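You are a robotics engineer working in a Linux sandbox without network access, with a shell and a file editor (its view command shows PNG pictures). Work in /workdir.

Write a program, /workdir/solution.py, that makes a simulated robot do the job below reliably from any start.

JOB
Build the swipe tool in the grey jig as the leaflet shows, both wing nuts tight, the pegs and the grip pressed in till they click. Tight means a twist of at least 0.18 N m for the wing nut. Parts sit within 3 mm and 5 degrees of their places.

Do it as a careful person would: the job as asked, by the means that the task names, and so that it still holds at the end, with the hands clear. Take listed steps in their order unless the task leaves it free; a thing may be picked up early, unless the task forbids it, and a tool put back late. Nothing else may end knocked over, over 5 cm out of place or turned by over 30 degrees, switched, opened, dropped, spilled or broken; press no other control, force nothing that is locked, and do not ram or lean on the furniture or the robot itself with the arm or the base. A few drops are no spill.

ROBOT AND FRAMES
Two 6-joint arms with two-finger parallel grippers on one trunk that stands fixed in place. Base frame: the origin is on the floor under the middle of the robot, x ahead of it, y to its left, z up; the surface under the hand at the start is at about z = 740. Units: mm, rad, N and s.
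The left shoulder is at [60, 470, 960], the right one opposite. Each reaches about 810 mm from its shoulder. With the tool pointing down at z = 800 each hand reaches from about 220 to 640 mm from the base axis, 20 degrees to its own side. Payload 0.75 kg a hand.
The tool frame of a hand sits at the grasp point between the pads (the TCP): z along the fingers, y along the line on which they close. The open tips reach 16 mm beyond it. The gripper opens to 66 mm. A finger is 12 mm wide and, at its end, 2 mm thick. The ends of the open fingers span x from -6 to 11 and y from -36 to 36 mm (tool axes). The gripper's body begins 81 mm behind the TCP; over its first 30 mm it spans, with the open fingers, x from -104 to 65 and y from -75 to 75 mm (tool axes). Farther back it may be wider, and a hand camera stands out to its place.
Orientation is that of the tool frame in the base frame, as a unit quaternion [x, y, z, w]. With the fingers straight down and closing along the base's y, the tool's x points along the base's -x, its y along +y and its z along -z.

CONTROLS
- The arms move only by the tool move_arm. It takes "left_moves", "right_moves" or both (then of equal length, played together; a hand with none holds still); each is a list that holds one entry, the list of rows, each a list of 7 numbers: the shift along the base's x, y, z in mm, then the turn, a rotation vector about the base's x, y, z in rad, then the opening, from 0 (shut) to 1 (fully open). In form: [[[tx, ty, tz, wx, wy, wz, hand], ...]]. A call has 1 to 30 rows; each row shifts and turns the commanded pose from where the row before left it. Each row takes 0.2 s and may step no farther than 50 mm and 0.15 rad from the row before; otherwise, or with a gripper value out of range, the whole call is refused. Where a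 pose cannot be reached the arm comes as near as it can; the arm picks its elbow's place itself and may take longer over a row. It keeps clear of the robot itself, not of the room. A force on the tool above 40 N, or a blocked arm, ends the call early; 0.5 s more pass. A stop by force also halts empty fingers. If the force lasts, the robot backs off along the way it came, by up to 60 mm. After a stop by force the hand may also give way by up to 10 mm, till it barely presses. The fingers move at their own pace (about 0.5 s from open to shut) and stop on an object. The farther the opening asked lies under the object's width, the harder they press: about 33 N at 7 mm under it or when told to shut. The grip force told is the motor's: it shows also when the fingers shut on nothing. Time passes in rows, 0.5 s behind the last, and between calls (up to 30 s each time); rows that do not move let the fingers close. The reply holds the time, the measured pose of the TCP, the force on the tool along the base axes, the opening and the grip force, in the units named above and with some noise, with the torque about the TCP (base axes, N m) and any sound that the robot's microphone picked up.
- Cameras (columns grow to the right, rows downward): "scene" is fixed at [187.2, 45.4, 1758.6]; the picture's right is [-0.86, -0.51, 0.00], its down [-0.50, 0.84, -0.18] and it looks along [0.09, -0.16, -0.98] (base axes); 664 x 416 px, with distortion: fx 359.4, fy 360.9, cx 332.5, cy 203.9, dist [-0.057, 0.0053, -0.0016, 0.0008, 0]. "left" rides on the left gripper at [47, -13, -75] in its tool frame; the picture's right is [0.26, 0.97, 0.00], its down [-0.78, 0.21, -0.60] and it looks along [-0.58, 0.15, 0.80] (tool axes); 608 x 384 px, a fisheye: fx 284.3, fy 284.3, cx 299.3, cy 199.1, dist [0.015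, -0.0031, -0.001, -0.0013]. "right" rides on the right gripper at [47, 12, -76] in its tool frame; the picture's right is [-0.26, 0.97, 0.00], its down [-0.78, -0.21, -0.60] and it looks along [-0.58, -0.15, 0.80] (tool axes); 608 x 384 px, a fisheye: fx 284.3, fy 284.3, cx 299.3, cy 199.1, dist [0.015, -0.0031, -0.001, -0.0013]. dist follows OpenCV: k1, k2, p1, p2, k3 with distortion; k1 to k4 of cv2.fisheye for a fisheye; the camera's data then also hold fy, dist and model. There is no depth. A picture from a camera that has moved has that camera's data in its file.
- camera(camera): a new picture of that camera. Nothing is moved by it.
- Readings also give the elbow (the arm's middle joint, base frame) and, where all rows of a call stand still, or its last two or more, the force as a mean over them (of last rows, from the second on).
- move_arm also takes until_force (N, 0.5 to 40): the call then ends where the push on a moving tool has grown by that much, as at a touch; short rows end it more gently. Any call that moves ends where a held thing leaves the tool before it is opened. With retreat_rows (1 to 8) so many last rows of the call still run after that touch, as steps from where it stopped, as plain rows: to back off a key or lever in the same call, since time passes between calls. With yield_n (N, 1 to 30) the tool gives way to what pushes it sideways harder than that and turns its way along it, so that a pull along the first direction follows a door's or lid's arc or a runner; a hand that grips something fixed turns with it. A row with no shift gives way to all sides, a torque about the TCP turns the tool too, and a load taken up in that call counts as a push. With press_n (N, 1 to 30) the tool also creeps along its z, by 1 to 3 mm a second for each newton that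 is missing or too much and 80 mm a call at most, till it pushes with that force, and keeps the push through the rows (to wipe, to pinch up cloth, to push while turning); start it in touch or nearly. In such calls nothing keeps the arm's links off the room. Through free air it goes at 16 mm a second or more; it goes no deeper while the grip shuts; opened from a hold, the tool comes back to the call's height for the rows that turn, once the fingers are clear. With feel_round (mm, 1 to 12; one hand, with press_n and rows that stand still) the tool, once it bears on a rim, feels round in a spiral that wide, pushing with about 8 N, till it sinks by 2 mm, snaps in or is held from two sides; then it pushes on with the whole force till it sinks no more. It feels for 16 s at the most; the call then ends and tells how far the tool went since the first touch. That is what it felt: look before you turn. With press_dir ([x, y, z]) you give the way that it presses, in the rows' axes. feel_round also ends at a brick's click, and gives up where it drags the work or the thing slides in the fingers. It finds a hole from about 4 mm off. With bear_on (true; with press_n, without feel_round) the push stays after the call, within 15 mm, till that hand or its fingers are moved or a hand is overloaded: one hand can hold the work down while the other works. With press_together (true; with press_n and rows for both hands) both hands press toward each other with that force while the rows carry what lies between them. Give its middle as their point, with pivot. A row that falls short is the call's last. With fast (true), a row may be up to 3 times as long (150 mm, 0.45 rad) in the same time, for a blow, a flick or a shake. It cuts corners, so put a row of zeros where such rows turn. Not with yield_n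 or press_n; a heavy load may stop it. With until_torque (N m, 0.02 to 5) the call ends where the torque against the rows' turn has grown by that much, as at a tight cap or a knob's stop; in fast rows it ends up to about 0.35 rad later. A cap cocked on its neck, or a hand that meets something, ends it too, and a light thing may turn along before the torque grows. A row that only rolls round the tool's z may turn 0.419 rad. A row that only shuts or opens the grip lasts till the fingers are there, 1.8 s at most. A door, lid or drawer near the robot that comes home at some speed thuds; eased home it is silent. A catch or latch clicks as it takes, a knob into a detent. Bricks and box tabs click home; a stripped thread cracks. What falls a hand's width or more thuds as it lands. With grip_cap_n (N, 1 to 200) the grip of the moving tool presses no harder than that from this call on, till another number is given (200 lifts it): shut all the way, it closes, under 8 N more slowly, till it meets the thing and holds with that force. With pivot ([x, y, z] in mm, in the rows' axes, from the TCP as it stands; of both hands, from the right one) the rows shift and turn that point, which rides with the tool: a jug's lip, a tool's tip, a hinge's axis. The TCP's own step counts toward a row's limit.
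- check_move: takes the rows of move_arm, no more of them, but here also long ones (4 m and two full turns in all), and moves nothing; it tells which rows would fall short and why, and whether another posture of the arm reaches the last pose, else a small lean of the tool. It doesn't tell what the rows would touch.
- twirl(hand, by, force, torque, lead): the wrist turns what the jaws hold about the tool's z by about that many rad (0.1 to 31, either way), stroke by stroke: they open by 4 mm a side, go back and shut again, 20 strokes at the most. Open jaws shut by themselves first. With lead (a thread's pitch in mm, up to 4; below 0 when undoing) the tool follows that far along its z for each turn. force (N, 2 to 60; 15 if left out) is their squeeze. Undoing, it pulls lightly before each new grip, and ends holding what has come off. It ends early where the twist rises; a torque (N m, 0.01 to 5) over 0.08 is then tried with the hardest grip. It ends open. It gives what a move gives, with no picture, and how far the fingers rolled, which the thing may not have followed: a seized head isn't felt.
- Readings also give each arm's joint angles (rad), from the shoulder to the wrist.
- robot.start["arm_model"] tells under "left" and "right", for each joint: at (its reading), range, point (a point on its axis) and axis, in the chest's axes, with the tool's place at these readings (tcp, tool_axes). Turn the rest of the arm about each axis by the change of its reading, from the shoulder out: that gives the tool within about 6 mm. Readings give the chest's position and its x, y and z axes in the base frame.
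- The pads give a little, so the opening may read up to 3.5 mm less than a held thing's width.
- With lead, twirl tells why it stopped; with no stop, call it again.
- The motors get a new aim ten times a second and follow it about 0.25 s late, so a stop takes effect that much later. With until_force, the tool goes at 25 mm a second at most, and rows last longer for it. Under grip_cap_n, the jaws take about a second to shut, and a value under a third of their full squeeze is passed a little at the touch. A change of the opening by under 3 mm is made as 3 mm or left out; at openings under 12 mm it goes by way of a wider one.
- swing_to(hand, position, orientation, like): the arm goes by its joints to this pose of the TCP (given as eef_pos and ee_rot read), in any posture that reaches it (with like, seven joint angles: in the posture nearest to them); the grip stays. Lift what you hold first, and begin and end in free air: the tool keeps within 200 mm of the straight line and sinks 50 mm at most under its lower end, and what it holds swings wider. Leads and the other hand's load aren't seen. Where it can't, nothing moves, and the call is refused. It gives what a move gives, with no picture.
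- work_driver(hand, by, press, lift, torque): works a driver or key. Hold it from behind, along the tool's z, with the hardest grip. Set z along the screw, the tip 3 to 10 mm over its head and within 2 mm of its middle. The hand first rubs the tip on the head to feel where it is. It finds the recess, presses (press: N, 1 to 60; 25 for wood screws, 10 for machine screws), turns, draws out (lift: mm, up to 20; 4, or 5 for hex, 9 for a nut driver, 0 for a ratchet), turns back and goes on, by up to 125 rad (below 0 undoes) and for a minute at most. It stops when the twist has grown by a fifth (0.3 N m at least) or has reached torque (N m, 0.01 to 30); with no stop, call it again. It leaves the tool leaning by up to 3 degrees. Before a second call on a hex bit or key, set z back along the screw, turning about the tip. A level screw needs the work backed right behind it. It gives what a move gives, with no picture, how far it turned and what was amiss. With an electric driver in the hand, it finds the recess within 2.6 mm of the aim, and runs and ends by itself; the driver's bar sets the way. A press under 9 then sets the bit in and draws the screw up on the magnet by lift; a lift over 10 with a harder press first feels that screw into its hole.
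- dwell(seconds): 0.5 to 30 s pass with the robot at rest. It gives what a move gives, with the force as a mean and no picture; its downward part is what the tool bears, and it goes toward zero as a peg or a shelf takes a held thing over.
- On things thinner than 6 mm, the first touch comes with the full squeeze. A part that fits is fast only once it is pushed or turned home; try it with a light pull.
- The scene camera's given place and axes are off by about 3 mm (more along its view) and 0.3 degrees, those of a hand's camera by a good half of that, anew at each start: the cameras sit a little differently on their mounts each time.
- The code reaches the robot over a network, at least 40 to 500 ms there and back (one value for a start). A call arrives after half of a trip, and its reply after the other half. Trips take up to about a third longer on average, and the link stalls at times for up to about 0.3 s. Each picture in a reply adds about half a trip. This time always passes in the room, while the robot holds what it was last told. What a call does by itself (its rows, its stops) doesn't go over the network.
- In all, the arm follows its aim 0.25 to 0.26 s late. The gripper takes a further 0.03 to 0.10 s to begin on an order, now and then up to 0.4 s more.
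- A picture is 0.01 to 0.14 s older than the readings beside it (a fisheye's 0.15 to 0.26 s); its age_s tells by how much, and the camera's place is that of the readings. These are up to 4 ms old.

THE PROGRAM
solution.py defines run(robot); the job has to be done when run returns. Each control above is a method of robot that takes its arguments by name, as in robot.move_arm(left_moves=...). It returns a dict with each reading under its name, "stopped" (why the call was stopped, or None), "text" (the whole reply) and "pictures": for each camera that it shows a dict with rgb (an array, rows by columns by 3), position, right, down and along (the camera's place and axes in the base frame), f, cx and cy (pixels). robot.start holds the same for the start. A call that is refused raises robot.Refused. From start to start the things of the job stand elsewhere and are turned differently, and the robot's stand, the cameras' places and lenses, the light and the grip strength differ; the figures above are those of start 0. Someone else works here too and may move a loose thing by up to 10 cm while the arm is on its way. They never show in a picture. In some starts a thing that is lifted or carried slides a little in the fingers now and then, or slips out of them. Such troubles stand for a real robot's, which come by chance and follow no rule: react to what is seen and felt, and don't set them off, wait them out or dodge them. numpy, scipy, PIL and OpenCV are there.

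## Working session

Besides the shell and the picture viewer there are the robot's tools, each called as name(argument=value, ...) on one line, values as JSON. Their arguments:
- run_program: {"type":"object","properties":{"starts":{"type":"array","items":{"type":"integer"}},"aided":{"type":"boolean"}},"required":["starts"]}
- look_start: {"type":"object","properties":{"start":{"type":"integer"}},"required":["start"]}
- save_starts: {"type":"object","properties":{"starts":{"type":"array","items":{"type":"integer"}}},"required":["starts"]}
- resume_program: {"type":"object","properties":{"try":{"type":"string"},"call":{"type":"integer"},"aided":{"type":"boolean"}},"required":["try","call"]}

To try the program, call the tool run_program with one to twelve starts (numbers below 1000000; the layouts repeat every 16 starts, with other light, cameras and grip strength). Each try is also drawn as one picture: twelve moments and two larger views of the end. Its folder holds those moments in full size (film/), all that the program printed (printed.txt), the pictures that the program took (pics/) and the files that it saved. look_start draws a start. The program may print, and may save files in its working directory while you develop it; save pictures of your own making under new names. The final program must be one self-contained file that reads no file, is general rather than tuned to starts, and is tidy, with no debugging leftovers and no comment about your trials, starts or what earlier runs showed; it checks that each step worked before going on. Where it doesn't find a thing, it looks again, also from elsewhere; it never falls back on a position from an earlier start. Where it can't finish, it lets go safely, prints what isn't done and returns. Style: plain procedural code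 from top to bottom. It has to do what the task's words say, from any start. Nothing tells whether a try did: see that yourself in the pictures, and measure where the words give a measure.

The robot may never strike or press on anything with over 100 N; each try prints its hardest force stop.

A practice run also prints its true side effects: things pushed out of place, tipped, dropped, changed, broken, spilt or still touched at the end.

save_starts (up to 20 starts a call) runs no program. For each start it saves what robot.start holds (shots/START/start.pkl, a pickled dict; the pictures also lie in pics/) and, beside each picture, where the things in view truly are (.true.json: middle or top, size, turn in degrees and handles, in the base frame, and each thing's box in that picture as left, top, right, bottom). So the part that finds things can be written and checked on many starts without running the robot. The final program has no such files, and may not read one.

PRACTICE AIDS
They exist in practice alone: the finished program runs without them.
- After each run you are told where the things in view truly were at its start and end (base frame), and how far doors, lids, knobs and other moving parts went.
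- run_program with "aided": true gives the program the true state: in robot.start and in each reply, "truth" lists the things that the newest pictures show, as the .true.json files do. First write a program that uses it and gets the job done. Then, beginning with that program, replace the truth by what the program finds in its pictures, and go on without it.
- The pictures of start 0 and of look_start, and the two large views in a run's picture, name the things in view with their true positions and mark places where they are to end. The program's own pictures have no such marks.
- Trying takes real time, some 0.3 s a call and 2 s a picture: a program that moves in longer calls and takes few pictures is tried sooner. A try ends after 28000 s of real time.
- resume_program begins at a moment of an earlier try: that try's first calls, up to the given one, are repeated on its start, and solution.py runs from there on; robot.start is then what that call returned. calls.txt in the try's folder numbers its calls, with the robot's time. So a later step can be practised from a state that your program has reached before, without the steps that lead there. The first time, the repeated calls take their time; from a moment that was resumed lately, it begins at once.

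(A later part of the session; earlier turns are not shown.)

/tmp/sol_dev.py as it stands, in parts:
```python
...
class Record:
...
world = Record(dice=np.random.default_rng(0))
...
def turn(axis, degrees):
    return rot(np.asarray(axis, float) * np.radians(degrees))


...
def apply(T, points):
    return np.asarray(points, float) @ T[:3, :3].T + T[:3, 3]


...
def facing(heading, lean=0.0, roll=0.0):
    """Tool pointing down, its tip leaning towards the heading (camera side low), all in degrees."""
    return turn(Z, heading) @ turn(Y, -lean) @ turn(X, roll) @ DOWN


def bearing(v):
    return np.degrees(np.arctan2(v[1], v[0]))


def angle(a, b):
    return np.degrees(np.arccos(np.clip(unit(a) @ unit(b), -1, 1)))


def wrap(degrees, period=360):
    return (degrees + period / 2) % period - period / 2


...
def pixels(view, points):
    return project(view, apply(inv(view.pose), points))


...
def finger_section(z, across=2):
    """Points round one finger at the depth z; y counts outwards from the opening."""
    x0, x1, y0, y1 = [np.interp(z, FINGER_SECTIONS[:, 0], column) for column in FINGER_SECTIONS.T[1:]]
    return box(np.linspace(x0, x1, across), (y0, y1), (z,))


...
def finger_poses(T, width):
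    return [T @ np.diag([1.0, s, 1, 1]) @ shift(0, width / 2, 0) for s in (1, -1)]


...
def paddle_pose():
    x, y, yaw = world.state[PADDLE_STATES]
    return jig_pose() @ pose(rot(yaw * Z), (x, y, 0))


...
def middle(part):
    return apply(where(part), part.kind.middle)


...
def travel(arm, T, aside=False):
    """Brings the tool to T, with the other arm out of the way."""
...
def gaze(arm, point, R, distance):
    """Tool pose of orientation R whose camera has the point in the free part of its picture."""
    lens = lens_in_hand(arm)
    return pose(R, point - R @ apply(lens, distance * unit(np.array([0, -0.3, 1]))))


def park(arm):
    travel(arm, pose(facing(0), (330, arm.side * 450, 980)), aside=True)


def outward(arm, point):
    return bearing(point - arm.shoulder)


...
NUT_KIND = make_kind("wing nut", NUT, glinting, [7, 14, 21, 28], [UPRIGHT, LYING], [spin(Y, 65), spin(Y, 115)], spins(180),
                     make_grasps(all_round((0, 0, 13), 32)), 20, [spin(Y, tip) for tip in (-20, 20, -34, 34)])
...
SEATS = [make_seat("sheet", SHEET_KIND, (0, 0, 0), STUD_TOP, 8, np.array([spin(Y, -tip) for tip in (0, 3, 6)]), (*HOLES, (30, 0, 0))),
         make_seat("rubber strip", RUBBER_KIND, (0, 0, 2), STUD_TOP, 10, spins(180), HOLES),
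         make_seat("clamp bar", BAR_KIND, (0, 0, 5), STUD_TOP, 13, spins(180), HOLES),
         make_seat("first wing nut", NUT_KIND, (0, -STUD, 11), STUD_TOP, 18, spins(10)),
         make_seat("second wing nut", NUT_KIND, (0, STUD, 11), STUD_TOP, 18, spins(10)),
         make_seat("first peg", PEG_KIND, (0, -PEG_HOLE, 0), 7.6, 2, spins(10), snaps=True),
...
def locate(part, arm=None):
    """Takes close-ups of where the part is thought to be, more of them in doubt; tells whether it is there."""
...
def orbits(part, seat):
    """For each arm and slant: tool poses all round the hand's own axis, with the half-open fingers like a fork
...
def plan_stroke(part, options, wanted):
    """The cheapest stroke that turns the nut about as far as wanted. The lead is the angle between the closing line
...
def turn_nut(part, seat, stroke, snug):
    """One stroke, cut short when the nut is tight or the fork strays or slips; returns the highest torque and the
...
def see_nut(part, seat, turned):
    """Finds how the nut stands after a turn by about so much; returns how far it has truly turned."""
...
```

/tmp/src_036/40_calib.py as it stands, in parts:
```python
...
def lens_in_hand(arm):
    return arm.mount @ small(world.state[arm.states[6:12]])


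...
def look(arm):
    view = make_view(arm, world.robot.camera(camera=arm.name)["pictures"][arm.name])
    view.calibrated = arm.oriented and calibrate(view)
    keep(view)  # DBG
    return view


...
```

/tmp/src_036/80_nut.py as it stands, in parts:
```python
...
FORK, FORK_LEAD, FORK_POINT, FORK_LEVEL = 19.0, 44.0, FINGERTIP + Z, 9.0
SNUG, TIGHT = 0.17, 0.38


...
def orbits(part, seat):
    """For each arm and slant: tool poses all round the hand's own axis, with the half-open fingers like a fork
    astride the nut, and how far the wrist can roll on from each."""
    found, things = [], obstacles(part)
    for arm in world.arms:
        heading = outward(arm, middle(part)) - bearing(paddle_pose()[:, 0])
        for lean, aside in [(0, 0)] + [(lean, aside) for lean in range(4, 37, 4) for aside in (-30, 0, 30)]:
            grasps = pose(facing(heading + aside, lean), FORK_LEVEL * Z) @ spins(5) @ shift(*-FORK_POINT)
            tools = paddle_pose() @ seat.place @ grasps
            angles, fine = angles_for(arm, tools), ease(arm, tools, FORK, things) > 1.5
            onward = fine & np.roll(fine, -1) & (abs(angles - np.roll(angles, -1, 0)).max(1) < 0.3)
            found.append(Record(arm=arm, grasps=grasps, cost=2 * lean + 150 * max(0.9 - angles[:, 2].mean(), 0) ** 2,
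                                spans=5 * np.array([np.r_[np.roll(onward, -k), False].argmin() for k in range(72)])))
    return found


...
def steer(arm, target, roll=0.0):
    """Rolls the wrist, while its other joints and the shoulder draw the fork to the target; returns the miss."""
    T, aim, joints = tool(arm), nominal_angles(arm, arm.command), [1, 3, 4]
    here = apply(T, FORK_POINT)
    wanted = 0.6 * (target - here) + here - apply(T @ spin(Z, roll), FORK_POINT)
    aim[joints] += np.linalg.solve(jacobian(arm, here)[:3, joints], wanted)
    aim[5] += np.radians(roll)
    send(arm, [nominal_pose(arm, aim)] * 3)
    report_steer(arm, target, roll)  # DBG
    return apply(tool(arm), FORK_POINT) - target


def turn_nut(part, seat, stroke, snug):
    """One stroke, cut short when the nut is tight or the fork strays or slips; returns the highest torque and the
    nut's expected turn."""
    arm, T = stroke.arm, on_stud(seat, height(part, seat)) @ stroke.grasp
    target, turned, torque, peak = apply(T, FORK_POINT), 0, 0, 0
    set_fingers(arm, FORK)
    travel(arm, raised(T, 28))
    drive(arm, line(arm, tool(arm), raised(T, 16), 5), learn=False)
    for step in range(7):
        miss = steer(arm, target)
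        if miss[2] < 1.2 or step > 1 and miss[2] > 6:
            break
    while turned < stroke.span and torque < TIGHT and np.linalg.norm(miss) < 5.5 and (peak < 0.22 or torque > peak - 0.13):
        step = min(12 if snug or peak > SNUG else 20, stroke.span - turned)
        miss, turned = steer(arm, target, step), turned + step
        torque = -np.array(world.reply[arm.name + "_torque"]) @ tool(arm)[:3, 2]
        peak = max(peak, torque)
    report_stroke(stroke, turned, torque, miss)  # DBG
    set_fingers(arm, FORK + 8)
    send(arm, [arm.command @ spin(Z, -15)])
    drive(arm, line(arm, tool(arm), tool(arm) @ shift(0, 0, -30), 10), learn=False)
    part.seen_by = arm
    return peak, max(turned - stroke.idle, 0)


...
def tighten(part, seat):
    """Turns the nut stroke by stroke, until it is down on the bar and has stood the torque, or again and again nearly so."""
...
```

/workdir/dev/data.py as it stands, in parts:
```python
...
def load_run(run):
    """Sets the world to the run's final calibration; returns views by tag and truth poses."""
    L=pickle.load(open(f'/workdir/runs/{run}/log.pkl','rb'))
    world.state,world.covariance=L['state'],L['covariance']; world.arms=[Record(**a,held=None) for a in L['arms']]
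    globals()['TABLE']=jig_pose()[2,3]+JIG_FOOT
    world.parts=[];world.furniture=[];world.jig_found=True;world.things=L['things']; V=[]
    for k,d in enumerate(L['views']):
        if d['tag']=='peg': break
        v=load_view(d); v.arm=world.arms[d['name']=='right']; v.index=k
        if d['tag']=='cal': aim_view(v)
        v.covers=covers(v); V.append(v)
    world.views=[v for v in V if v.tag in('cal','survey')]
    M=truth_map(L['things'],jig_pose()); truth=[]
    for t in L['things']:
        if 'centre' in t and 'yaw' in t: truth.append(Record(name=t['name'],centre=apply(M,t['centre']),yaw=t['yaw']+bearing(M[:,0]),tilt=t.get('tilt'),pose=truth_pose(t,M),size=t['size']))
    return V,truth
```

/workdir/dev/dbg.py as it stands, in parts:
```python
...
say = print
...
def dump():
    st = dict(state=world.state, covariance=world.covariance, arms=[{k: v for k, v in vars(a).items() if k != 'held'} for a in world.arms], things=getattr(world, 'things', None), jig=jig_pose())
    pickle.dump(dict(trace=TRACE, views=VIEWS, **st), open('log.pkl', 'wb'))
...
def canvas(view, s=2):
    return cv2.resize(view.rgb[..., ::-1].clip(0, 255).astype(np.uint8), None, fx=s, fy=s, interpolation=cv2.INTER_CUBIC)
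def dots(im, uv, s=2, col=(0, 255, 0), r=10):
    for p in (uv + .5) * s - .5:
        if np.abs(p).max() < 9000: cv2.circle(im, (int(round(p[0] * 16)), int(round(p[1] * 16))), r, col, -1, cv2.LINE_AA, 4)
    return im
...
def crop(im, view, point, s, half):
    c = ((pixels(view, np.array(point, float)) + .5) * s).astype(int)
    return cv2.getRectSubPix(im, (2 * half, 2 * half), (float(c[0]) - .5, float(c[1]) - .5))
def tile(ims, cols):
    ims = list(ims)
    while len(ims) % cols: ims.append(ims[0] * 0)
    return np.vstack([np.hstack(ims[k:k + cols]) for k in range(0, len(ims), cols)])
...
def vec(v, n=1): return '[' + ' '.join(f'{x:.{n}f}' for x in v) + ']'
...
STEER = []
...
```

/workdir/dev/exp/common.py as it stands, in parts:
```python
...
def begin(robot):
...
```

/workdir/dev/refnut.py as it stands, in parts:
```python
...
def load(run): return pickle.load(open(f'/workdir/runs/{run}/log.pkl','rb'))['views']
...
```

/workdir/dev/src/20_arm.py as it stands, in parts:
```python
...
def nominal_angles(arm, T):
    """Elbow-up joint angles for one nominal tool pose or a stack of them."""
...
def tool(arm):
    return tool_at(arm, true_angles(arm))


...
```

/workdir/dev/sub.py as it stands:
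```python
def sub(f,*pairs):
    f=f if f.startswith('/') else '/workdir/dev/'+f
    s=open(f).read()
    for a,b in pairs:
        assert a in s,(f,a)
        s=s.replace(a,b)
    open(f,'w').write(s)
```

```bash
cd /workdir/runs; sed -n 270,316p 036_start91/debug.txt | grep -v '^         ~' | cut -c1-200; echo ...; sed -n 372,389p 036_start91/debug.txt | cut -c1-400; cat /workdir/dev/exp/e23.py; cat /workdir/dev/sub.py
```

```text
#1382 v217   stroke r lean 28 q2 0.74 idle 39 span 100/230 down 4 worst [4.2 2.7 3.6] tq 8 18 -1 3 1 1 -2
      nut match 0.21 z 11.2 turned 61-10 cal true[-0 0 1] tilt 0
#1403 v218   stroke r lean 28 q2 0.70 idle 39 span 109/109 down 3 worst [2.5 1.1 1.6] tq -6 9 -4 12 13 -1 10 1 12 -1
      nut match 0.22 z 11.1 turned 70-4 cal true[-1 1 1] tilt 0
#1419 v219   stroke r lean 28 q2 0.76 idle 41 span 80/290 down 3 worst [1.6 7.1 3.5] tq -8 -6 -8 8
      nut match 0.26 z 11.1 turned 39-35 cal true[-1 0 1] tilt 0
#1434 v220   stroke r lean 28 q2 0.76 idle 40 span 80/285 down 3 worst [0.6 5.4 1.7] tq 7 3 -9 -6
      nut match 0.24 z 10.9 turned 40-6 cal true[0 0 0] tilt 0
#1449 v221   stroke r lean 28 q2 0.73 idle 42 span 60/255 down 4 worst [0.6 6.5 2.0] tq 5 6 -6
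      nut match 0.27 z 11.0 turned 18-10 cal true[-1 0 0] tilt 0
#1464 v222   stroke r lean 28 q2 0.74 idle 38 span 80/245 down 3 worst [3.4 4.4 3.2] tq -5 10 15 18
      nut match 0.24 z 10.9 turned 42-3 cal true[-1 0 0] tilt 0
Trying again: the wing nut does not get tight.
== checkpoint c1473 call 1473 t=2547.5 cpu=192
#1480 v226 locate wing nut r [0 -36 20] n 3 belief 2.02 (0.24 4.1 0.85) moved [-0 -0 0] tilt 1 true[-0 1 -0] tilt 0
#1480 v226 == first wing nut [-0 -36 20] engaged h 11.2 
#1493 v226   stroke r lean 28 q2 0.73 idle 39 span 140/210 down 3 worst [2.1 4.3 3.9] tq -1 0 11 6 7 -3 -3
      nut match 0.21 z 10.9 turned 101-25 cal true[-0 1 0] tilt 0
#1511 v227   stroke r lean 28 q2 0.76 idle 41 span 96/310 down 3 worst [1.1 5.4 3.1] tq 16 7 19 11 -7 -5
      nut match 0.24 z 10.7 turned 55-16 cal true[-1 0 0] tilt 0
#1528 v228   stroke r lean 28 q2 0.75 idle 40 span 72/110 down 3 worst [1.3 6.6 2.4] tq -10 12 5 15 -9 -8
      nut match 0.25 z 10.8 turned 32-29 cal true[-1 0 0] tilt 0
#1547 v229   stroke r lean 28 q2 0.75 idle 43 span 72/113 down 5 worst [0.4 5.9 1.8] tq 13 -8 14 2 -4 4
      nut match 0.26 z 10.6 turned 29-10 cal true[0 0 0] tilt 0
#1563 v230   stroke r lean 28 q2 0.74 idle 39 span 84/250 down 3 worst [3.6 3.5 3.6] tq 11 -5 29 18 20
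      nut match 0.24 z 10.7 turned 45-10 cal true[0 0 0] tilt 0
#1580 v231   stroke r lean 28 q2 0.73 idle 40 span 60/110 down 4 worst [2.5 3.6 4.1] tq 12 12 8 23 17
      nut match 0.23 z 10.7 turned 20-16 cal true[0 1 0] tilt 0
#1596 v232   stroke r lean 28 q2 0.72 idle 39 span 72/109 down 2 worst [2.7 1.8 3.7] tq -9 5 16 27 37 45
      nut match 0.22 z 10.6 turned 33-14 cal true[0 1 0] tilt 0
== checkpoint c1601 call 1601 t=2729.3 cpu=200
#1608 v236 locate wing nut r [0 -36 20] n 3 belief 2.16 (0.26 4.2 0.79) moved [-0 0 -0] tilt 1 true[0 1 0] tilt 0
#1608 v236 == first wing nut [-0 -36 20] engaged h 10.6 fast
== checkpoint s3 call 1608 t=2740.4 cpu=203
...
      nut match 0.17 z 12.2 turned 184-6 cal true[-1 0 -0] tilt 0
#1924 v261   stroke l lean 20 q2 0.72 idle 39 span 225/225 down 3 worst [2.3 3.8 3.2] tq 5 -3 -5 3 11 13 2 3 10 1 -3 -2
         ~ 0:[0.2 -2.8 8.0]3 0:[-0.4 -0.8 1.2]7 0:[-0.9 -0.8 0.1]-1 20:[-1.1 0.5 -2.3]5 20:[0.8 0.2 -1.1]-3 20:[0.2 0.2 -1.5]-5 20:[-0.8 -0.1 -2.3]3 20:[-0.8 0.7 -2.3]11 20:[-0.8 1.4 -2.0]13 20:[-1.4 1.5 -2.0]2 20:[-1.5 2.2 -1.3]3 20:[-0.5 2.8 -0.1]10 20:[0.5 3.6 1.1]1 20:[2.1 3.8 2.9]-3 5:[2.3 3.7 3.2]-2
      nut match 0.17 z 11.7 turned 186-6 cal true[-1 1 0] tilt 0
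#1948 v262   stroke l lean 20 q2 0.72 idle 39 span 225/225 down 3 worst [2.4 2.5 3.4] tq -5 6 0 0 12 7 11 12 -1 9 1 7
         ~ 0:[-0.1 -1.5 7.0]-1 0:[-1.5 -0.7 1.4]4 0:[-1.9 1.1 -2.4]5 20:[0.5 -0.1 -1.7]-5 20:[0.8 -0.3 -1.0]6 20:[-1.3 -1.3 -1.1]0 20:[0.1 -0.3 -0.6]0 20:[-0.6 0.2 -1.0]12 20:[-0.1 0.9 -0.9]7 20:[-1.2 1.7 -0.8]11 20:[-0.4 1.9 1.0]12 20:[0.5 1.5 1.7]-1 20:[1.4 2.3 2.2]9 20:[2.4 2.5 3.1]1 5:[2.3 2.5 3.4]7
      nut match 0.19 z 11.1 turned 186-5 cal true[-0 1 -0] tilt 0
#1972 v263   stroke l lean 20 q2 0.72 idle 40 span 225/225 down 3 worst [2.4 4.4 2.1] tq 8 7 11 9 -0 12 -6 -0 14 11 10 10
         ~ 0:[-0.3 -1.2 7.3]4 0:[-0.9 0.8 2.0]7 0:[-1.1 0.1 0.2]-2 20:[0.3 -0.2 0.1]8 20:[1.2 -0.5 -0.0]7 20:[1.3 0.6 1.2]11 20:[-1.1 -0.4 0.7]9 20:[-0.1 0.1 -0.0]-0 20:[-1.2 0.9 -0.5]12 20:[-0.1 1.0 -0.8]-6 20:[-0.9 1.6 -0.6]-0 20:[0.1 2.7 -0.0]14 20:[0.9 3.6 0.6]11 20:[2.4 4.1 1.7]10 5:[2.3 4.4 2.1]10
      nut match 0.12 z 10.6 turned 185-9 cal true[-1 1 0] tilt 0
#1984 v267 locate wing nut l [-0 36 20] n 3 belief 2.09 (0.25 4.2 0.90) moved [0 0 0] tilt 0 true[-1 0 0] tilt 0
#1994 v267   stroke l lean 20 q2 0.74 idle 42 span 72/230 down 3 worst [1.2 0.9 1.1] tq -4 6 27 44
         ~ 0:[0.5 -0.3 8.0]5 0:[-1.0 -0.3 2.4]5 0:[-1.9 -0.5 -1.8]3 20:[0.6 -0.5 -1.1]-4 20:[1.2 0.1 -1.1]6 20:[0.3 -0.9 -0.8]27 12:[-0.8 -0.9 -0.4]44
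      nut match 0.17 z 10.7 turned 30-8 cal true[-1 1 0] tilt 0
== checkpoint c1999 call 1999 t=3406.3 cpu=228
#2006 v271 locate wing nut l [0 36 20] n 3 belief 1.91 (0.23 3.8 0.86) moved [-0 0 -0] tilt 1 true[-1 1 0] tilt 0
#2006 v271 == second wing nut [0 36 20] engaged h 10.8 fast
== checkpoint s4 call 2006 t=3418.0 cpu=231
@guarded
def run(robot):
    left, right = begin(robot)
    world.tag = 'cal'
    for arm in (left, right): calibrate_arm(arm)
    pin_jig(); world.tag = 'survey'
    for arm in (right, left): survey(arm)
    aided_world()
    for part in sorted(world.parts, key=lambda p: -p.pose[1, 3]):
        world.tag = part.name; P = apply(part.pose, part.kind.middle)
        views = close_ups(nearest_arm(P), P + np.random.normal(size=3) * (2, 2, 1), 115 if part.kind in (NUT_KIND, PEG_KIND) else 150)
        for v in views: VIEWS[v.index]['fits'] = [(part.name, part.pose)]
    checkpoint('cal')
def sub(f,*pairs):
    f=f if f.startswith('/') else '/workdir/dev/'+f
    s=open(f).read()
    for a,b in pairs:
        assert a in s,(f,a)
        s=s.replace(a,b)
    open(f,'w').write(s)
```

```bash
cd /workdir/dev; cat > /tmp/ed.py <<'E'
from sub import sub
sub('src/80_nut.py',
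("for lean in range(4, 37, 4) for aside in (-30, 0, 30)]:","for lean in range(4, 37, 2) for aside in ((-30, 0, 30) if lean % 4 == 0 else [0])]:"),
("""            found.append(Record(arm=arm, grasps=grasps, cost=2 * lean + 150 * max(0.9 - angles[:, 2].mean(), 0) ** 2,
""","""            cost = 2 * lean + 4 * max(lean - 18, 0) + 150 * max(0.9 - angles[:, 2].mean(), 0) ** 2
            found.append(Record(arm=arm, grasps=grasps, cost=cost,
"""),
("wanted = 0.6 * (target - here)","wanted = (GAIN[0] if roll else 0.6) * (target - here)"),
("np.linalg.norm(miss) < 5.5 and","np.linalg.norm(miss) < 9 and"),
("SNUG, TIGHT = 0.17, 0.38","SNUG, TIGHT = 0.17, 0.38\nGAIN = [0.4]"),
)
E
PYTHONPATH=. python3 /tmp/ed.py
cat > exp/e24.py <<'E'
@guarded
def run(robot):
    begin(robot)
    seat = [s for s in SEATS if not any(p.seat is s for p in world.parts)][0]
    part = min([p for p in world.parts if p.kind is NUT_KIND], key=lambda p: np.linalg.norm(middle(p) - apply(paddle_pose(), seat.place[:3, 3])))
    part.dangle, part.slid = 0, False
    locate(part)
    plain_turn, count = turn_nut, [0]
    def varied(*a):
        GAIN[0] = (0.6, 0.25)[count[0] % 2]; count[0] += 1
        print('gain', GAIN)
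        return plain_turn(*a)
    globals()['turn_nut'] = varied
    tighten(part, seat)
    say('tight', count)
E
python3 build.py e24 036_start91 c416
```

```text
resume 036_start91 call 416
2146 lines
```

resume_program(try="036_start91", call=416, aided=true)

```text
start 91: the program ran to its end; ended at 2302 s after 810 calls; force stops 0; side effects: swipe nut is still touched; picture: runs/037_start91/film.png
truly, at the start (base frame, mm): swipe sheet middle [450.0, 316.0, 761.0], turned 14.0 degrees; rubber strip middle [465.0, 258.0, 761.0], turned 14.0 degrees; clamp bar middle [477.0, 207.0, 763.0], turned 14.0 degrees; wing nut middle [633.0, -50.0, 747.0], turned 141.0 degrees; wing nut middle [335.0, -67.0, 747.0], turned 7.0 degrees; guide peg middle [577.0, -292.0, 747.0], turned 63.0 degrees; guide peg middle [406.0, -315.0, 747.0], turned 101.0 degrees; teal grip middle [445.0, -299.0, 753.0], turned -2.0 degrees; strip rest middle [462.0, 268.0, 750.0], turned -76.0 degrees; swipe paddle middle [477.0, 25.0, 768.0], turned -90.0 degrees; parts block middle [490.0, -190.0, 750.0], turned -90.0 degrees
truly, at the end (base frame, mm): swipe sheet middle [561.0, 26.0, 762.0], turned -90.0 degrees; rubber strip middle [545.0, 26.0, 764.0], turned -90.0 degrees; clamp bar middle [545.0, 26.0, 769.0], turned -90.0 degrees; wing nut middle [546.0, -10.0, 781.0], turned 97.0 degrees; wing nut middle [335.0, -67.0, 747.0], turned 7.0 degrees; guide peg middle [577.0, -292.0, 747.0], turned 63.0 degrees; guide peg middle [375.0, -380.0, 747.0], turned -171.0 degrees; teal grip middle [445.0, -299.0, 753.0], turned -2.0 degrees; swipe paddle middle [478.0, 26.0, 769.0], turned -90.0 degrees; parts block middle [490.0, -190.0, 750.0], turned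 -90.0 degrees; leaflet middle [815.0, 14.0, 873.0], turned -104.0 degrees; strip rest middle [462.0, 268.0, 750.0], turned -76.0 degrees
Traceback (most recent call last):
  File "solution.py", line 2123, in run
    try: f(robot)
         ~^^^^^^^
  File "solution.py", line 2144, in run
    tighten(part, seat)
    ~~~~~~~^^^^^^^^^^^^
  File "solution.py", line 1989, in tighten
    torque, turned = turn_nut(part, seat, plan_stroke(part, options, 70 if best > SNUG else 270), best > SNUG)
                     ~~~~~~~~^^^^^^^^^^^^^^^^^^^^^^^^^^^^^^^^^^^^^^^^^^^^^^^^^^^^^^^^^^^^^^^^^^^^^^^^^^^^^^^^^
  File "solution.py", line 2142, in varied
    return plain_turn(*a)
  File "solution.py", line 1954, in turn_nut
    miss, turned = steer(arm, target, step), turned + step
                   ~~~~~^^^^^^^^^^^^^^^^^^^
  File "solution.py", line 1935, in steer
    send(arm, [nominal_pose(arm, aim)] * 3)
    ~~~~^^^^^^^^^^^^^^^^^^^^^^^^^^^^^^^^^^^
  File "solution.py", line 367, in send
    raise Failed(reply["stopped"].split(";")[0])
<run_path>.Failed: stopped in row 4 (right hand): the held thing left the tool
```

```bash
cd /workdir/runs; grep -v '^         ~' 037_start91/debug.txt | cut -c1-200; grep '^         ~' 037_start91/debug.txt | sed -n '1,4p' | cut -c1-420; tail -3 037_start91/calls.txt | cut -c1-600
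```

```text
#423 v2 locate wing nut r [-0 -36 27] n 3 belief 2.31 (0.28 5.1 0.89) moved [1 0 -2] tilt 1 true[-0 -0 0] tilt 0
gain [0.6]
#442 v2   stroke r lean 22 q2 0.47 idle 39 span 225/225 down 4 worst [2.6 3.0 7.9] tq -1 -2 8 11 -1 -5 -6 -2 8 -7 4 -6
      nut match 0.07 z 16.1 turned 186-14 cal true[-1 1 1] tilt 0
#454 v6 locate wing nut r [-0 -36 25] n 3 belief 1.40 (0.17 3.1 0.65) moved [0 0 0] tilt 1 true[-1 1 0] tilt 0
gain [0.25]
#473 v6   stroke r lean 22 q2 0.53 idle 38 span 240/308 down 3 worst [1.9 8.9 4.5] tq 7 8 9 3 -4 -3 -8 -4 -1 0 -5 7
      nut match 0.12 z 15.6 turned 202+39 cal true[-0 0 0] tilt 0
#485 v10 locate wing nut r [0 -36 25] n 3 belief 2.27 (0.27 5.0 0.90) moved [-0 -0 1] tilt 1 true[-0 0 -0] tilt 0
gain [0.6]
#504 v10   stroke r lean 22 q2 0.48 idle 41 span 255/255 down 3 worst [2.4 3.6 2.2] tq 6 2 3 10 4 -3 4 3 -1 5 7 2 -1
      nut match 0.09 z 15.1 turned 214-73 cal true[-1 1 1] tilt 0
#516 v14 locate wing nut r [0 -36 24] n 3 belief 1.82 (0.22 3.9 0.82) moved [-0 0 1] tilt 0 true[-1 1 0] tilt 0
gain [0.25]
#527 v14   stroke r lean 22 q2 0.51 idle 41 span 40/311 down 5 worst [1.6 1.4 9.2] tq 8 7
      nut match 0.18 z 15.0 turned 0+1 cal true[-1 0 1] tilt 0
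gain [0.6]
#542 v15   stroke r lean 22 q2 0.53 idle 42 span 80/312 down 3 worst [1.4 6.6 6.4] tq -3 3 -3 -1
      nut match 0.26 z 15.1 turned 38-28 cal true[0 -0 1] tilt 0
gain [0.25]
#557 v16   stroke r lean 22 q2 0.52 idle 42 span 80/305 down 3 worst [0.6 7.8 6.6] tq 5 -3 5 2
      nut match 0.24 z 15.1 turned 38-31 cal true[0 0 1] tilt 0
gain [0.6]
#578 v17   stroke r lean 22 q2 0.51 idle 40 span 180/295 down 4 worst [2.1 9.6 5.2] tq 10 -4 8 1 7 -3 -8 1 11
      nut match 0.24 z 15.0 turned 140-68 cal true[-1 -0 1] tilt 0
gain [0.25]
#600 v18   stroke r lean 22 q2 0.43 idle 39 span 225/225 down 2 worst [2.4 4.1 1.8] tq -1 4 2 7 7 7 11 -2 2 -3 7 10
      nut match 0.28 z 14.5 turned 186-6 cal true[-0 1 0] tilt 0
gain [0.6]
#624 v19   stroke r lean 22 q2 0.45 idle 39 span 225/225 down 3 worst [2.9 4.4 4.1] tq -8 1 13 1 7 1 -4 2 9 -3 -3 -5
      nut match 0.07 z 14.0 turned 186-71 cal true[-1 1 1] tilt 0
#636 v23 locate wing nut r [0 -36 23] n 3 belief 1.98 (0.24 4.2 0.83) moved [-0 -0 1] tilt 0 true[-1 1 -0] tilt 0
gain [0.25]
#655 v23   stroke r lean 22 q2 0.54 idle 43 span 240/313 down 3 worst [2.0 11.9 4.0] tq 2 0 8 9 2 10 5 -4 -1 -6 -10 -7
      nut match 0.11 z 13.9 turned 197+35 cal true[-0 0 1] tilt 0
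#667 v27 locate wing nut r [0 -36 23] n 3 belief 2.00 (0.24 4.3 0.85) moved [-0 -0 1] tilt 1 true[-0 0 0] tilt 0
gain [0.6]
#685 v27   stroke r lean 22 q2 0.48 idle 41 span 230/230 down 3 worst [2.1 2.7 4.5] tq 6 10 -3 0 1 5 -2 1 10 6 1 -1
      nut match 0.07 z 13.3 turned 189-74 cal true[-1 1 2] tilt 0
#697 v31 locate wing nut r [-0 -36 22] n 3 belief 2.09 (0.25 4.5 0.84) moved [-0 -0 1] tilt 0 true[-1 1 1] tilt 0
gain [0.25]
#718 v31   stroke r lean 22 q2 0.54 idle 43 span 313/313 down 1 worst [1.7 6.9 2.4] tq 5 7 11 12 5 3 -8 -5 3 -6 2 -5 -2 6 13 1
      nut match 0.16 z 12.9 turned 270+6 cal true[-0 0 1] tilt 0
gain [0.6]
#742 v32   stroke r lean 22 q2 0.49 idle 42 span 225/225 down 3 worst [2.2 5.2 3.2] tq -3 6 3 4 -0 -4 -3 -5 -2 -3 1 -2
      nut match 0.08 z 12.4 turned 183-63 cal true[-0 0 2] tilt 0
#754 v36 locate wing nut r [0 -36 21] n 3 belief 1.99 (0.24 4.2 0.85) moved [-0 -0 2] tilt 0 true[0 0 -0] tilt 0
gain [0.25]
#767 v36   stroke r lean 22 q2 0.53 idle 41 span 100/305 down 4 worst [1.2 8.8 5.0] tq -4 6 8 -1 6
      nut match 0.23 z 13.1 turned 59-31 cal true[-1 0 1] tilt 0
gain [0.6]
#786 v37   stroke r lean 22 q2 0.51 idle 39 span 180/275 down 2 worst [1.4 16.0 2.5] tq -2 14 -8 5 8 -4 -2 -5 -5
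      nut match 0.10 z 12.7 turned 141+37 cal true[-1 0 1] tilt 0
#798 v41 locate wing nut r [-0 -36 22] n 3 belief 2.13 (0.26 4.6 0.86) moved [0 -0 1] tilt 0 true[-1 1 0] tilt 0
gain [0.25]
#818 v41   stroke r lean 22 q2 0.47 idle 43 span 255/255 down 4 worst [3.9 5.5 6.3] tq -2 8 3 4 -2 1 -2 -0 5 -0 9 8 9
      nut match 0.09 z 12.2 turned 212+39 cal true[-1 0 2] tilt 0
#830 v45 locate wing nut r [0 -36 21] n 3 belief 1.93 (0.23 4.0 0.84) moved [-0 0 1] tilt 1 true[-1 0 1] tilt 0
gain [0.6]
#848 v45   stroke r lean 22 q2 0.53 idle 30 span 220/300 down 3 worst [1.0 15.4 4.2] tq 4 9 14 -5 2 11 -7 -3 -1 -5 -9
      nut match 0.10 z 12.2 turned 190+35 cal true[-1 0 1] tilt 0
#860 v49 locate wing nut r [0 -36 21] n 3 belief 2.11 (0.25 4.5 0.80) moved [-0 -0 1] tilt 2 true[-1 0 -1] tilt 0
gain [0.25]
#879 v49   stroke r lean 22 q2 0.52 idle 42 span 265/265 down 2 worst [2.1 6.5 2.3] tq -4 6 -5 -7 -6 -4 -5 -4 9 1 6 4 11 -4
      nut match 0.21 z 11.9 turned 223+6 cal true[-0 1 1] tilt 0
gain [0.6]
#901 v50   stroke r lean 22 q2 0.49 idle 43 span 220/220 down 2 worst [2.2 5.9 3.6] tq 6 1 -4 1 12 -3 7 2 3 -4 1
      nut match 0.22 z 11.3 turned 177-67 cal true[-1 1 2] tilt 0
gain [0.25]
#922 v51   stroke r lean 22 q2 0.54 idle 42 span 200/285 down 2 worst [2.7 11.8 3.0] tq 9 9 -3 -1 12 5 -2 2 -2 6
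      nut match 0.06 z 10.8 turned 158-36 cal true[0 0 2] tilt 0
#934 v55 locate wing nut r [-0 -36 20] n 3 belief 2.18 (0.26 4.6 0.85) moved [0 -0 2] tilt 0 true[-0 1 0] tilt 0
gain [0.6]
#951 v55   stroke r lean 22 q2 0.51 idle 41 span 240/240 down 2 worst [3.5 7.1 3.7] tq 3 -1 10 4 -1 -12 5 5 -2 -2 -3 -1
      nut match 0.08 z 10.8 turned 199-63 cal true[-1 1 2] tilt 0
#963 v59 locate wing nut r [0 -36 20] n 3 belief 2.03 (0.24 4.2 0.82) moved [-0 0 2] tilt 1 true[-1 1 1] tilt 0
gain [0.25]
#973 v59   stroke r lean 22 q2 0.54 idle 39 span 80/300 down 3 worst [1.4 8.2 4.3] tq -1 9 -5 0
      nut match 0.26 z 11.6 turned 41-29 cal true[-0 -0 1] tilt 0
gain [0.6]
#994 v60   stroke r lean 22 q2 0.53 idle 41 span 200/290 down 3 worst [2.2 30.9 5.1] tq 9 2 -1 7 -1 -3 -9 -7 -5 -3
      nut match 0.07 z 10.8 turned 159-39 cal true[0 1 1] tilt 0
#1006 v64 locate wing nut r [-0 -36 20] n 3 belief 2.18 (0.26 4.6 0.89) moved [0 0 1] tilt 1 true[-0 1 -0] tilt 0
gain [0.25]
#1024 v64   stroke r lean 22 q2 0.49 idle 39 span 230/230 down 3 worst [2.2 6.1 5.6] tq 1 -2 6 -1 9 -6 -2 3 -10 -6 11 -1
      nut match 0.08 z 10.6 turned 191-72 cal true[-0 0 1] tilt 0
#1036 v68 locate wing nut r [-0 -36 20] n 3 belief 1.85 (0.22 3.7 0.83) moved [0 -0 1] tilt 0 true[-1 0 0] tilt 0
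gain [0.6]
#1055 v68   stroke r lean 22 q2 0.55 idle 40 span 240/310 down 4 worst [2.0 33.0 4.6] tq 2 -5 12 9 -0 15 -6 -13 -11 -1 -11 1
      nut match 0.08 z 10.4 turned 200+26 cal true[0 0 2] tilt 0
#1067 v72 locate wing nut r [-0 -36 19] n 3 belief 2.29 (0.27 4.6 0.86) moved [0 -1 1] tilt 1 true[0 1 0] tilt 0
gain [0.25]
#1087 v72   stroke r lean 22 q2 0.48 idle 39 span 225/225 down 5 worst [2.1 6.4 4.5] tq -1 3 -5 -5 9 0 -4 -4 -6 -5 8 0
      nut match 0.23 z 10.6 turned 186-72 cal true[-1 0 1] tilt 0
gain [0.6]
#1109 v73   stroke r lean 22 q2 0.53 idle 42 span 200/290 down 3 worst [1.2 16.2 4.3] tq -2 5 3 -1 -0 -3 16 -4 1 -6
      nut match 0.13 z 10.6 turned 158+41 cal true[-0 0 0] tilt 0
#1121 v77 locate wing nut r [0 -35 20] n 3 belief 2.28 (0.27 4.6 0.83) moved [-0 -1 1] tilt 1 true[-0 1 -0] tilt 0
gain [0.25]
#1140 v77   stroke r lean 22 q2 0.50 idle 42 span 260/260 down 3 worst [1.5 7.0 5.4] tq 10 9 -0 -5 -2 3 -9 2 -6 9 7 10 10
      nut match 0.19 z 10.5 turned 218+1 cal true[0 1 1] tilt 0
gain [0.6]
#1164 v78   stroke r lean 22 q2 0.48 idle 39 span 220/220 down 4 worst [2.6 4.2 3.3] tq -3 2 9 6 -3 15 -1 4 -7 7 -7
      nut match 0.22 z 10.5 turned 181-68 cal true[-1 1 0] tilt 0
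gain [0.25]
#1191 v79   stroke r lean 22 q2 0.51 idle 41 span 285/285 down 3 worst [2.3 6.7 3.5] tq 4 2 1 -7 -5 -5 10 -8 10 -4 10 16 12 23 17
      nut match 0.25 z 10.4 turned 244-2 cal true[-0 1 1] tilt 0
gain [0.6]
#1210 v80   stroke r lean 22 q2 0.48 idle 39 span 96/109 down 2 worst [4.5 2.1 10.9] tq -5 0 7 21 29 36 25 13
      nut match 0.20 z 10.6 turned 57-35 cal true[0 1 0] tilt 0
gain [0.25]
         ~ 0:[0.3 -0.0 10.2]1 0:[0.0 0.0 2.1]3 0:[0.7 -0.0 2.0]-1 0:[0.3 -0.1 -1.0]-2 20:[-0.7 -0.8 -6.0]-1 20:[-1.0 -1.8 -3.6]-2 20:[-1.7 -2.6 -5.6]8 20:[-1.5 -2.4 -4.8]11 20:[-2.6 -0.3 -7.9]-1 20:[-2.4 1.1 -7.5]-5 20:[-0.9 2.1 -3.3]-6 20:[-0.4 3.0 0.0]-2 20:[-0.5 -0.0 1.5]8 20:[1.3 0.4 2.2]-7 20:[1.0 0.3 4.1]4 5:[1.3 -0.0 6.1]-6
         ~ 0:[0.6 1.0 7.4]4 0:[-0.9 0.4 2.8]-7 0:[-1.9 0.4 -2.5]-6 20:[-0.6 -0.6 -2.8]7 20:[-0.3 -0.3 -2.6]8 20:[-1.1 0.1 -2.4]9 20:[-1.0 1.3 -4.5]3 20:[-1.5 5.0 -3.9]-4 20:[-0.2 7.1 -3.1]-3 20:[1.7 8.0 -1.8]-8 20:[1.6 6.5 -0.4]-4 20:[1.3 5.6 1.3]-1 20:[-0.8 3.5 1.6]0 20:[-1.3 -0.7 -1.9]-5 20:[-1.9 -8.9 -1.1]7
         ~ 0:[-2.0 0.3 4.2]8 0:[-0.8 -0.5 1.8]7 0:[-1.2 -0.3 -0.7]4 20:[1.6 -0.2 -1.5]6 20:[0.6 1.5 -1.2]2 20:[1.2 2.6 -0.5]3 20:[1.1 2.9 1.0]10 20:[1.8 2.8 2.2]4 20:[-2.4 -1.8 0.3]-3 20:[-2.2 -2.2 -0.5]4 20:[-1.9 0.2 -0.8]3 20:[0.4 -1.2 -0.1]-1 20:[-0.0 -3.6 -0.9]5 20:[0.3 -2.2 -0.9]7 20:[0.7 3.2 -1.0]2 15:[0.2 -0.3 2.2]-1
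         ~ 0:[4.2 1.0 24.5]-7 0:[0.8 -0.1 8.8]-4 0:[1.6 0.2 5.7]-4 0:[0.1 0.3 2.4]5 0:[-1.2 -0.6 -2.6]-4 20:[-1.0 0.2 -6.0]8 20:[-1.6 1.4 -9.2]7
1224 2299.3 s move_arm
1225 2300.7 s move_arm
1226 2302.2 s move_arm
```

```bash
cd /workdir/dev; cat src/30_cam.py | sed -n 1,60p; cat show.py; cat lib.py
```

```text
# ---------------------------------------------------------------- cameras and edge fitting

def camera_pose(picture):
    U, _, V = np.linalg.svd(np.c_[picture["right"], picture["down"], picture["along"]])
    return pose(U @ V, picture["position"])


def fisheye(view, x, y, z):
    """Column and row of points given in the camera's frame."""
    fx, fy, cx, cy, k1, k2, k3, k4 = view.lens
    r = np.sqrt(x * x + y * y) + 1e-9
    t = np.arctan2(r, z)
    s = np.minimum(t * t, 2.2)
    scale = t * (1 + s * (k1 + s * (k2 + s * (k3 + s * k4)))) / r
    return cx + fx * scale * x, cy + fy * scale * y


def project(view, points):
    return np.stack(fisheye(view, points[..., 0], points[..., 1], points[..., 2]), -1)


def pixels(view, points):
    return project(view, apply(inv(view.pose), points))


def in_frame(view, uv, border=4):
    (rows, columns, _), (f, _, cx, cy), u, v = view.rgb.shape, view.lens[:4], uv[..., 0], uv[..., 1]
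    inside = (u > border) & (v > border) & (u < columns - 1 - border) & (v < rows - 1 - border)
    return inside & ((u - cx) ** 2 + (v - cy) ** 2 < (1.02 * f) ** 2)


def sample(image, uv):
    uv = uv.astype(np.float32)
    return np.float32(cv2.remap(image, uv[..., 0], uv[..., 1], cv2.INTER_CUBIC, borderMode=cv2.BORDER_REPLICATE))


def edge(a, b, out, faces=(Z, Z), sharp=True, step=3.0, radius=0.0, key=(0, 0, 0)):
    """Samples of a straight edge: place, tangent, outward side, both face normals, sharpness, rounding,
    and the colour in which the inner side outshines the outer (zero if unknown)."""
    a, b = np.array(a, float), np.array(b, float)
    count = max(1, round(np.linalg.norm(b - a) / step))
    points = a + np.outer((np.arange(count) + 0.5) / count, b - a)
    return np.c_[points, np.tile(np.r_[unit(b - a), out, faces[0], faces[1], sharp, radius, key], (count, 1))]


def circle(centre, radius, count=24):
    a = (np.arange(count) + 0.5) * 2 * np.pi / count
    return np.add(centre, radius * np.c_[np.cos(a), np.sin(a), 0 * a])


def hole(centre, radius, key=(0, 0, 0), face=Z):
    rim = circle(centre, radius * 1.02, 16)
    return np.vstack([edge(a, b, unit(centre - (a + b) / 2), (face, face), key=key)
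                      for a, b in zip(rim, np.roll(rim, 1, 0))])


def box(x, y, z):
    return np.array([(a, b, c) for a in x for b in y for c in z], float)


import sys,glob
exec(open('/workdir/dev/lib.py').read())
L=pickle.load(open(sorted(glob.glob('/workdir/runs/'+sys.argv[1]+'*'),key=len)[0]+'/log.pkl','rb'))
V=L['views']
if len(sys.argv)==2:
    print(' '.join(f"{k}:{v['name'][0]}/{v['tag']}" for k,v in enumerate(V)));sys.exit()
ks=eval('np.r_['+sys.argv[2]+']'); s=float(sys.argv[3]) if len(sys.argv)>3 else 1; half=int(sys.argv[4]) if len(sys.argv)>4 else 0
world.parts=[];ims=[]
for k in ks:
    v=load_view(V[k]); v.covers=finger_covers(v); fits=V[k].get('fits',[])
    im=overlay(v,[(SHAPES()[n],T) for n,T in fits],s)
    if half:
        p=apply(v.paddle,eval(sys.argv[5])) if len(sys.argv)>5 else apply(fits[0][1],(0,0,6)) if fits else apply(v.paddle,(0,0,15))
        im=crop(im,v,p,s,half)
    cv2.putText(im,f"{k} {v.name[0]} {v.tag}",(4,16),0,.55,(0,255,255),1,cv2.LINE_AA); ims.append(im)
cv2.imwrite('/tmp/m.png',tile(ims,max(1,min(len(ims),1850//ims[0].shape[1]))))
import sys,os;sys.path.insert(0,'/workdir/dev')
import build
_s=build.source(); open('/tmp/sol_dev.py','w').write(_s)
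exec(compile(_s,'/tmp/sol_dev.py','exec'))
```

```bash
cd /workdir/dev; cat > exp/e25.py <<'E'
@guarded
def run(robot):
    left, right = begin(robot)
    seat = [s for s in SEATS if not any(p.seat is s for p in world.parts)][0]
    part = min([p for p in world.parts if p.kind is NUT_KIND], key=lambda p: np.linalg.norm(middle(p) - apply(paddle_pose(), seat.place[:3, 3])))
    part.dangle, part.slid = 0, False
    locate(part)
    park(right)
    P = middle(part)
    travel(left, gaze(left, P, facing(outward(left, P), 45), 215))
    look(left); left.parked = True
    options = [o for o in orbits(part, seat) if abs(angle(o.grasps[0][:3, 2], -Z) - 28) < 1]
    plain_steer = steer
    def shot(arm):
        pic = world.robot.camera(camera=arm.name)['pictures'][arm.name]
        SHOTS.append(dict(arm=arm.name, png=cv2.imencode('.png', pic['rgb'].astype(np.uint8))[1], tool=tool(arm), cam=tool(arm) @ lens_in_hand(arm), rtool=tool(right), width=right.width, paddle=paddle_pose(), nut=part.pose,
                          truth=[t for t in world.robot.truth if t['name'] == 'wing nut'], F=world.reply['right_wrist_force']))
    def watched(arm, target, roll=0.0):
        miss = plain_steer(arm, target, roll)
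        if roll:
            shot(right); shot(left)
            print('   shot', len(SHOTS) - 2, STEER[-1], [t['yaw'] for t in SHOTS[-2]['truth']], vec(np.array(world.reply['right_wrist_force']) @ turn(Z, outward(right, P))), 'phi', round(wrap(bearing(tool(arm)[:, 1]) - outward(right, P), 180)), 'dq', vec(1000 * (arm.reading - nominal_angles(arm, arm.command)), 0))
        return miss
    globals()['steer'] = watched
    GAIN[0] = 0.3
    try:
        for k in range(2):
            stroke = plan_stroke(part, options, 270)
            stroke.span = min(stroke.span, 220)
            torque, turned = turn_nut(part, seat, stroke, False)
            see_nut(part, seat, turned)
    finally:
        pickle.dump(SHOTS, open('shots.pkl', 'wb'))
SHOTS = []
E
python3 build.py e25 036_start91 c416; grep -n "def look" -A28 src/40_calib.py
```

```text
resume 036_start91 call 416
2165 lines
99:def look(arm):
100-    view = make_view(arm, world.robot.camera(camera=arm.name)["pictures"][arm.name])
101-    view.calibrated = arm.oriented and calibrate(view)
102-    keep(view)  # DBG
103-    return view
104-
105-
106-def unsettle_paddle():
107-    """Work on the paddle may have moved it in the jig."""
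108-    world.covariance[PADDLE_STATES, PADDLE_STATES] += np.array([0.8, 0.2, 0.002]) ** 2
109-
110-
111-def pin_jig():
112-    """From here on the jig's place is taken as exact, and the arms are judged against it."""
113-    P = world.covariance
114-    world.covariance = P - P[:, JIG_STATES] @ np.linalg.solve(P[np.ix_(JIG_STATES, JIG_STATES)], P[JIG_STATES])
```

resume_program(try="036_start91", call=416, aided=true)

```text
start 91: the program ran to its end; ended at 1054 s after 93 calls; force stops 0; side effects: none; picture: runs/038_start91/film.png
truly, at the start (base frame, mm): swipe sheet middle [450.0, 316.0, 761.0], turned 14.0 degrees; rubber strip middle [465.0, 258.0, 761.0], turned 14.0 degrees; clamp bar middle [477.0, 207.0, 763.0], turned 14.0 degrees; wing nut middle [633.0, -50.0, 747.0], turned 141.0 degrees; wing nut middle [335.0, -67.0, 747.0], turned 7.0 degrees; guide peg middle [577.0, -292.0, 747.0], turned 63.0 degrees; guide peg middle [406.0, -315.0, 747.0], turned 101.0 degrees; teal grip middle [445.0, -299.0, 753.0], turned -2.0 degrees; strip rest middle [462.0, 268.0, 750.0], turned -76.0 degrees; swipe paddle middle [477.0, 25.0, 768.0], turned -90.0 degrees; parts block middle [490.0, -190.0, 750.0], turned -90.0 degrees
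truly, at the end (base frame, mm): swipe sheet middle [561.0, 25.0, 762.0], turned -90.0 degrees; rubber strip middle [545.0, 25.0, 764.0], turned -90.0 degrees; clamp bar middle [545.0, 25.0, 769.0], turned -90.0 degrees; wing nut middle [545.0, -11.0, 786.0], turned -155.0 degrees; wing nut middle [335.0, -67.0, 747.0], turned 7.0 degrees; guide peg middle [577.0, -292.0, 747.0], turned 63.0 degrees; guide peg middle [375.0, -380.0, 747.0], turned -171.0 degrees; teal grip middle [445.0, -299.0, 753.0], turned -2.0 degrees; swipe paddle middle [478.0, 25.0, 768.0], turned -90.0 degrees; parts block middle [490.0, -190.0, 750.0], turned -90.0 degrees; strip rest middle [462.0, 268.0, 750.0], turned -76.0 degrees; leaflet middle [815.0, 14.0, 873.0], turned -104.0 degrees
```

```bash
cd /workdir/runs/038_start91; grep -v '^         ~' debug.txt | cut -c1-200; cat > /tmp/sh.py <<'E'
import sys
exec(open('/workdir/dev/lib.py').read())
run=sys.argv[1]
S=pickle.load(open(f'/workdir/runs/{run}/shots.pkl','rb')); L=pickle.load(open(f'/workdir/runs/{run}/log.pkl','rb'))
lens={v['name']:v['lens'] for v in L['views']}
ims=[]
for k in eval('np.r_['+sys.argv[2]+']'):
    s=S[k]; v=Record(rgb=cv2.imdecode(s['png'],1),pose=s['cam'],lens=lens[s['arm']])
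    sc=3 if s['arm']=='right' else 6
    im=canvas(v,sc)
    for F in finger_poses(s['rtool'],s['width']):
        dots(im,pixels(v,apply(F,np.vstack([finger_section(z) for z in (15.7,8,0)]))),sc,(0,255,0),24)
    c=apply(s['nut'],(0,0,10))
    dots(im,pixels(v,apply(s['nut'],[(0,0,0),(0,0,8)])),sc,(0,0,255),24)
    im=crop(im,v,c,sc,180); cv2.putText(im,str(k),(4,16),0,.55,(0,255,255),1,cv2.LINE_AA); ims.append(im)
cv2.imwrite('/tmp/m.png',tile(ims,5))
E
python3 /tmp/sh.py 038_start91 "0:20:2,1:20:2"
```

```text
#423 v2 locate wing nut r [-1 -36 27] n 3 belief 2.23 (0.27 4.9 0.80) moved [0 -0 -1] tilt 1 true[-0 0 0] tilt 0
   shot 0 20:[-0.7 0.9 -1.4]16 [117.0, 7.0] [-16.2 -0.1 2.9] phi -43 dq [-1 10 5 -2 0 -16]
   shot 2 20:[0.8 1.9 0.5]3 [104.0, 7.0] [-15.4 -0.4 2.0] phi -62 dq [1 12 -5 2 6 -14]
   shot 4 20:[2.1 2.0 2.1]11 [92.0, 7.0] [-5.2 0.3 3.7] phi -80 dq [2 11 -6 3 0 -18]
   shot 6 20:[2.5 0.4 3.5]-1 [78.0, 7.0] [-5.3 0.2 4.9] phi 82 dq [1 9 -8 -2 -1 -8]
   shot 8 20:[3.1 -0.8 4.6]-5 [65.0, 7.0] [-1.8 -0.1 5.4] phi 65 dq [-2 7 -10 5 -2 -18]
   shot 10 20:[0.9 -1.4 2.9]-3 [46.0, 7.0] [-12.7 -1.1 6.7] phi 45 dq [-3 7 -11 6 5 -12]
   shot 12 20:[1.0 -1.1 2.5]-3 [27.0, 7.0] [-16.6 -0.7 7.0] phi 24 dq [-3 8 -14 4 7 -10]
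   shot 14 20:[1.1 -1.5 3.0]15 [6.0, 7.0] [-6.1 -0.5 7.0] phi 3 dq [-4 6 -14 4 7 -20]
   shot 16 20:[2.3 -2.7 3.9]3 [-15.0, 7.0] [3.7 0.1 8.1] phi -20 dq [-6 4 -13 -1 -0 -13]
   shot 18 20:[3.0 -3.2 5.5]19 [-34.0, 7.0] [-4.0 0.2 10.2] phi -42 dq [-9 2 -16 5 -2 -25]
   shot 20 12:[1.5 -1.5 6.6]16 [-44.0, 7.0] [-9.7 -0.5 12.2] phi -54 dq [-7 -2 -21 2 11 -22]
   shot 22 8:[2.6 -1.9 7.5]24 [-51.0, 7.0] [-4.9 -0.1 12.5] phi -62 dq [-8 -6 -19 -1 4 -22]
#468 v3   stroke r lean 28 q2 0.70 idle 38 span 220/220 down 3 worst [3.1 3.2 7.5] tq 16 3 11 -1 -5 -3 -3 15 3 19 16 24
      nut match 0.27 z 16.3 turned 182+21 cal true[-0 0 -0] tilt 0
   shot 24 20:[-0.7 0.8 -2.1]-3 [-84.0, 7.0] [5.9 0.5 3.0] phi -63 dq [-3 10 5 1 6 -13]
   shot 26 20:[-0.4 -2.1 -2.0]-4 [-87.0, 7.0] [8.3 -0.3 1.8] phi -81 dq [-8 9 11 4 -1 -11]
   shot 28 20:[-1.3 -1.2 -3.5]10 [-103.0, 7.0] [-6.8 -0.3 0.6] phi 81 dq [-8 12 10 6 2 -15]
   shot 30 20:[-1.6 -0.8 -3.6]5 [-113.0, 7.0] [-12.3 -0.5 1.4] phi 63 dq [-9 13 12 10 2 -19]
   shot 32 20:[-1.2 0.5 -3.9]-3 [-129.0, 7.0] [2.1 0.5 1.2] phi 44 dq [-6 16 10 3 3 -10]
   shot 34 20:[-1.3 2.6 -4.5]13 [-146.0, 7.0] [7.6 0.0 1.4] phi 24 dq [-5 19 8 12 5 -26]
   shot 36 20:[-1.4 5.6 -4.8]-4 [-152.0, 7.0] [-2.2 1.0 -1.2] phi 2 dq [2 20 11 8 1 -12]
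   shot 38 20:[-0.5 8.0 -4.5]-7 [-154.0, 7.0] [6.6 1.3 -1.0] phi -20 dq [7 23 11 12 -3 -14]
#504 v4   stroke r lean 28 q2 0.72 idle 40 span 160/205 down 3 worst [1.6 8.0 4.8] tq -3 -4 10 5 -3 13 -4 -7
      nut match 0.24 z 15.8 turned 120-48 cal true[-1 0 0] tilt 0
```

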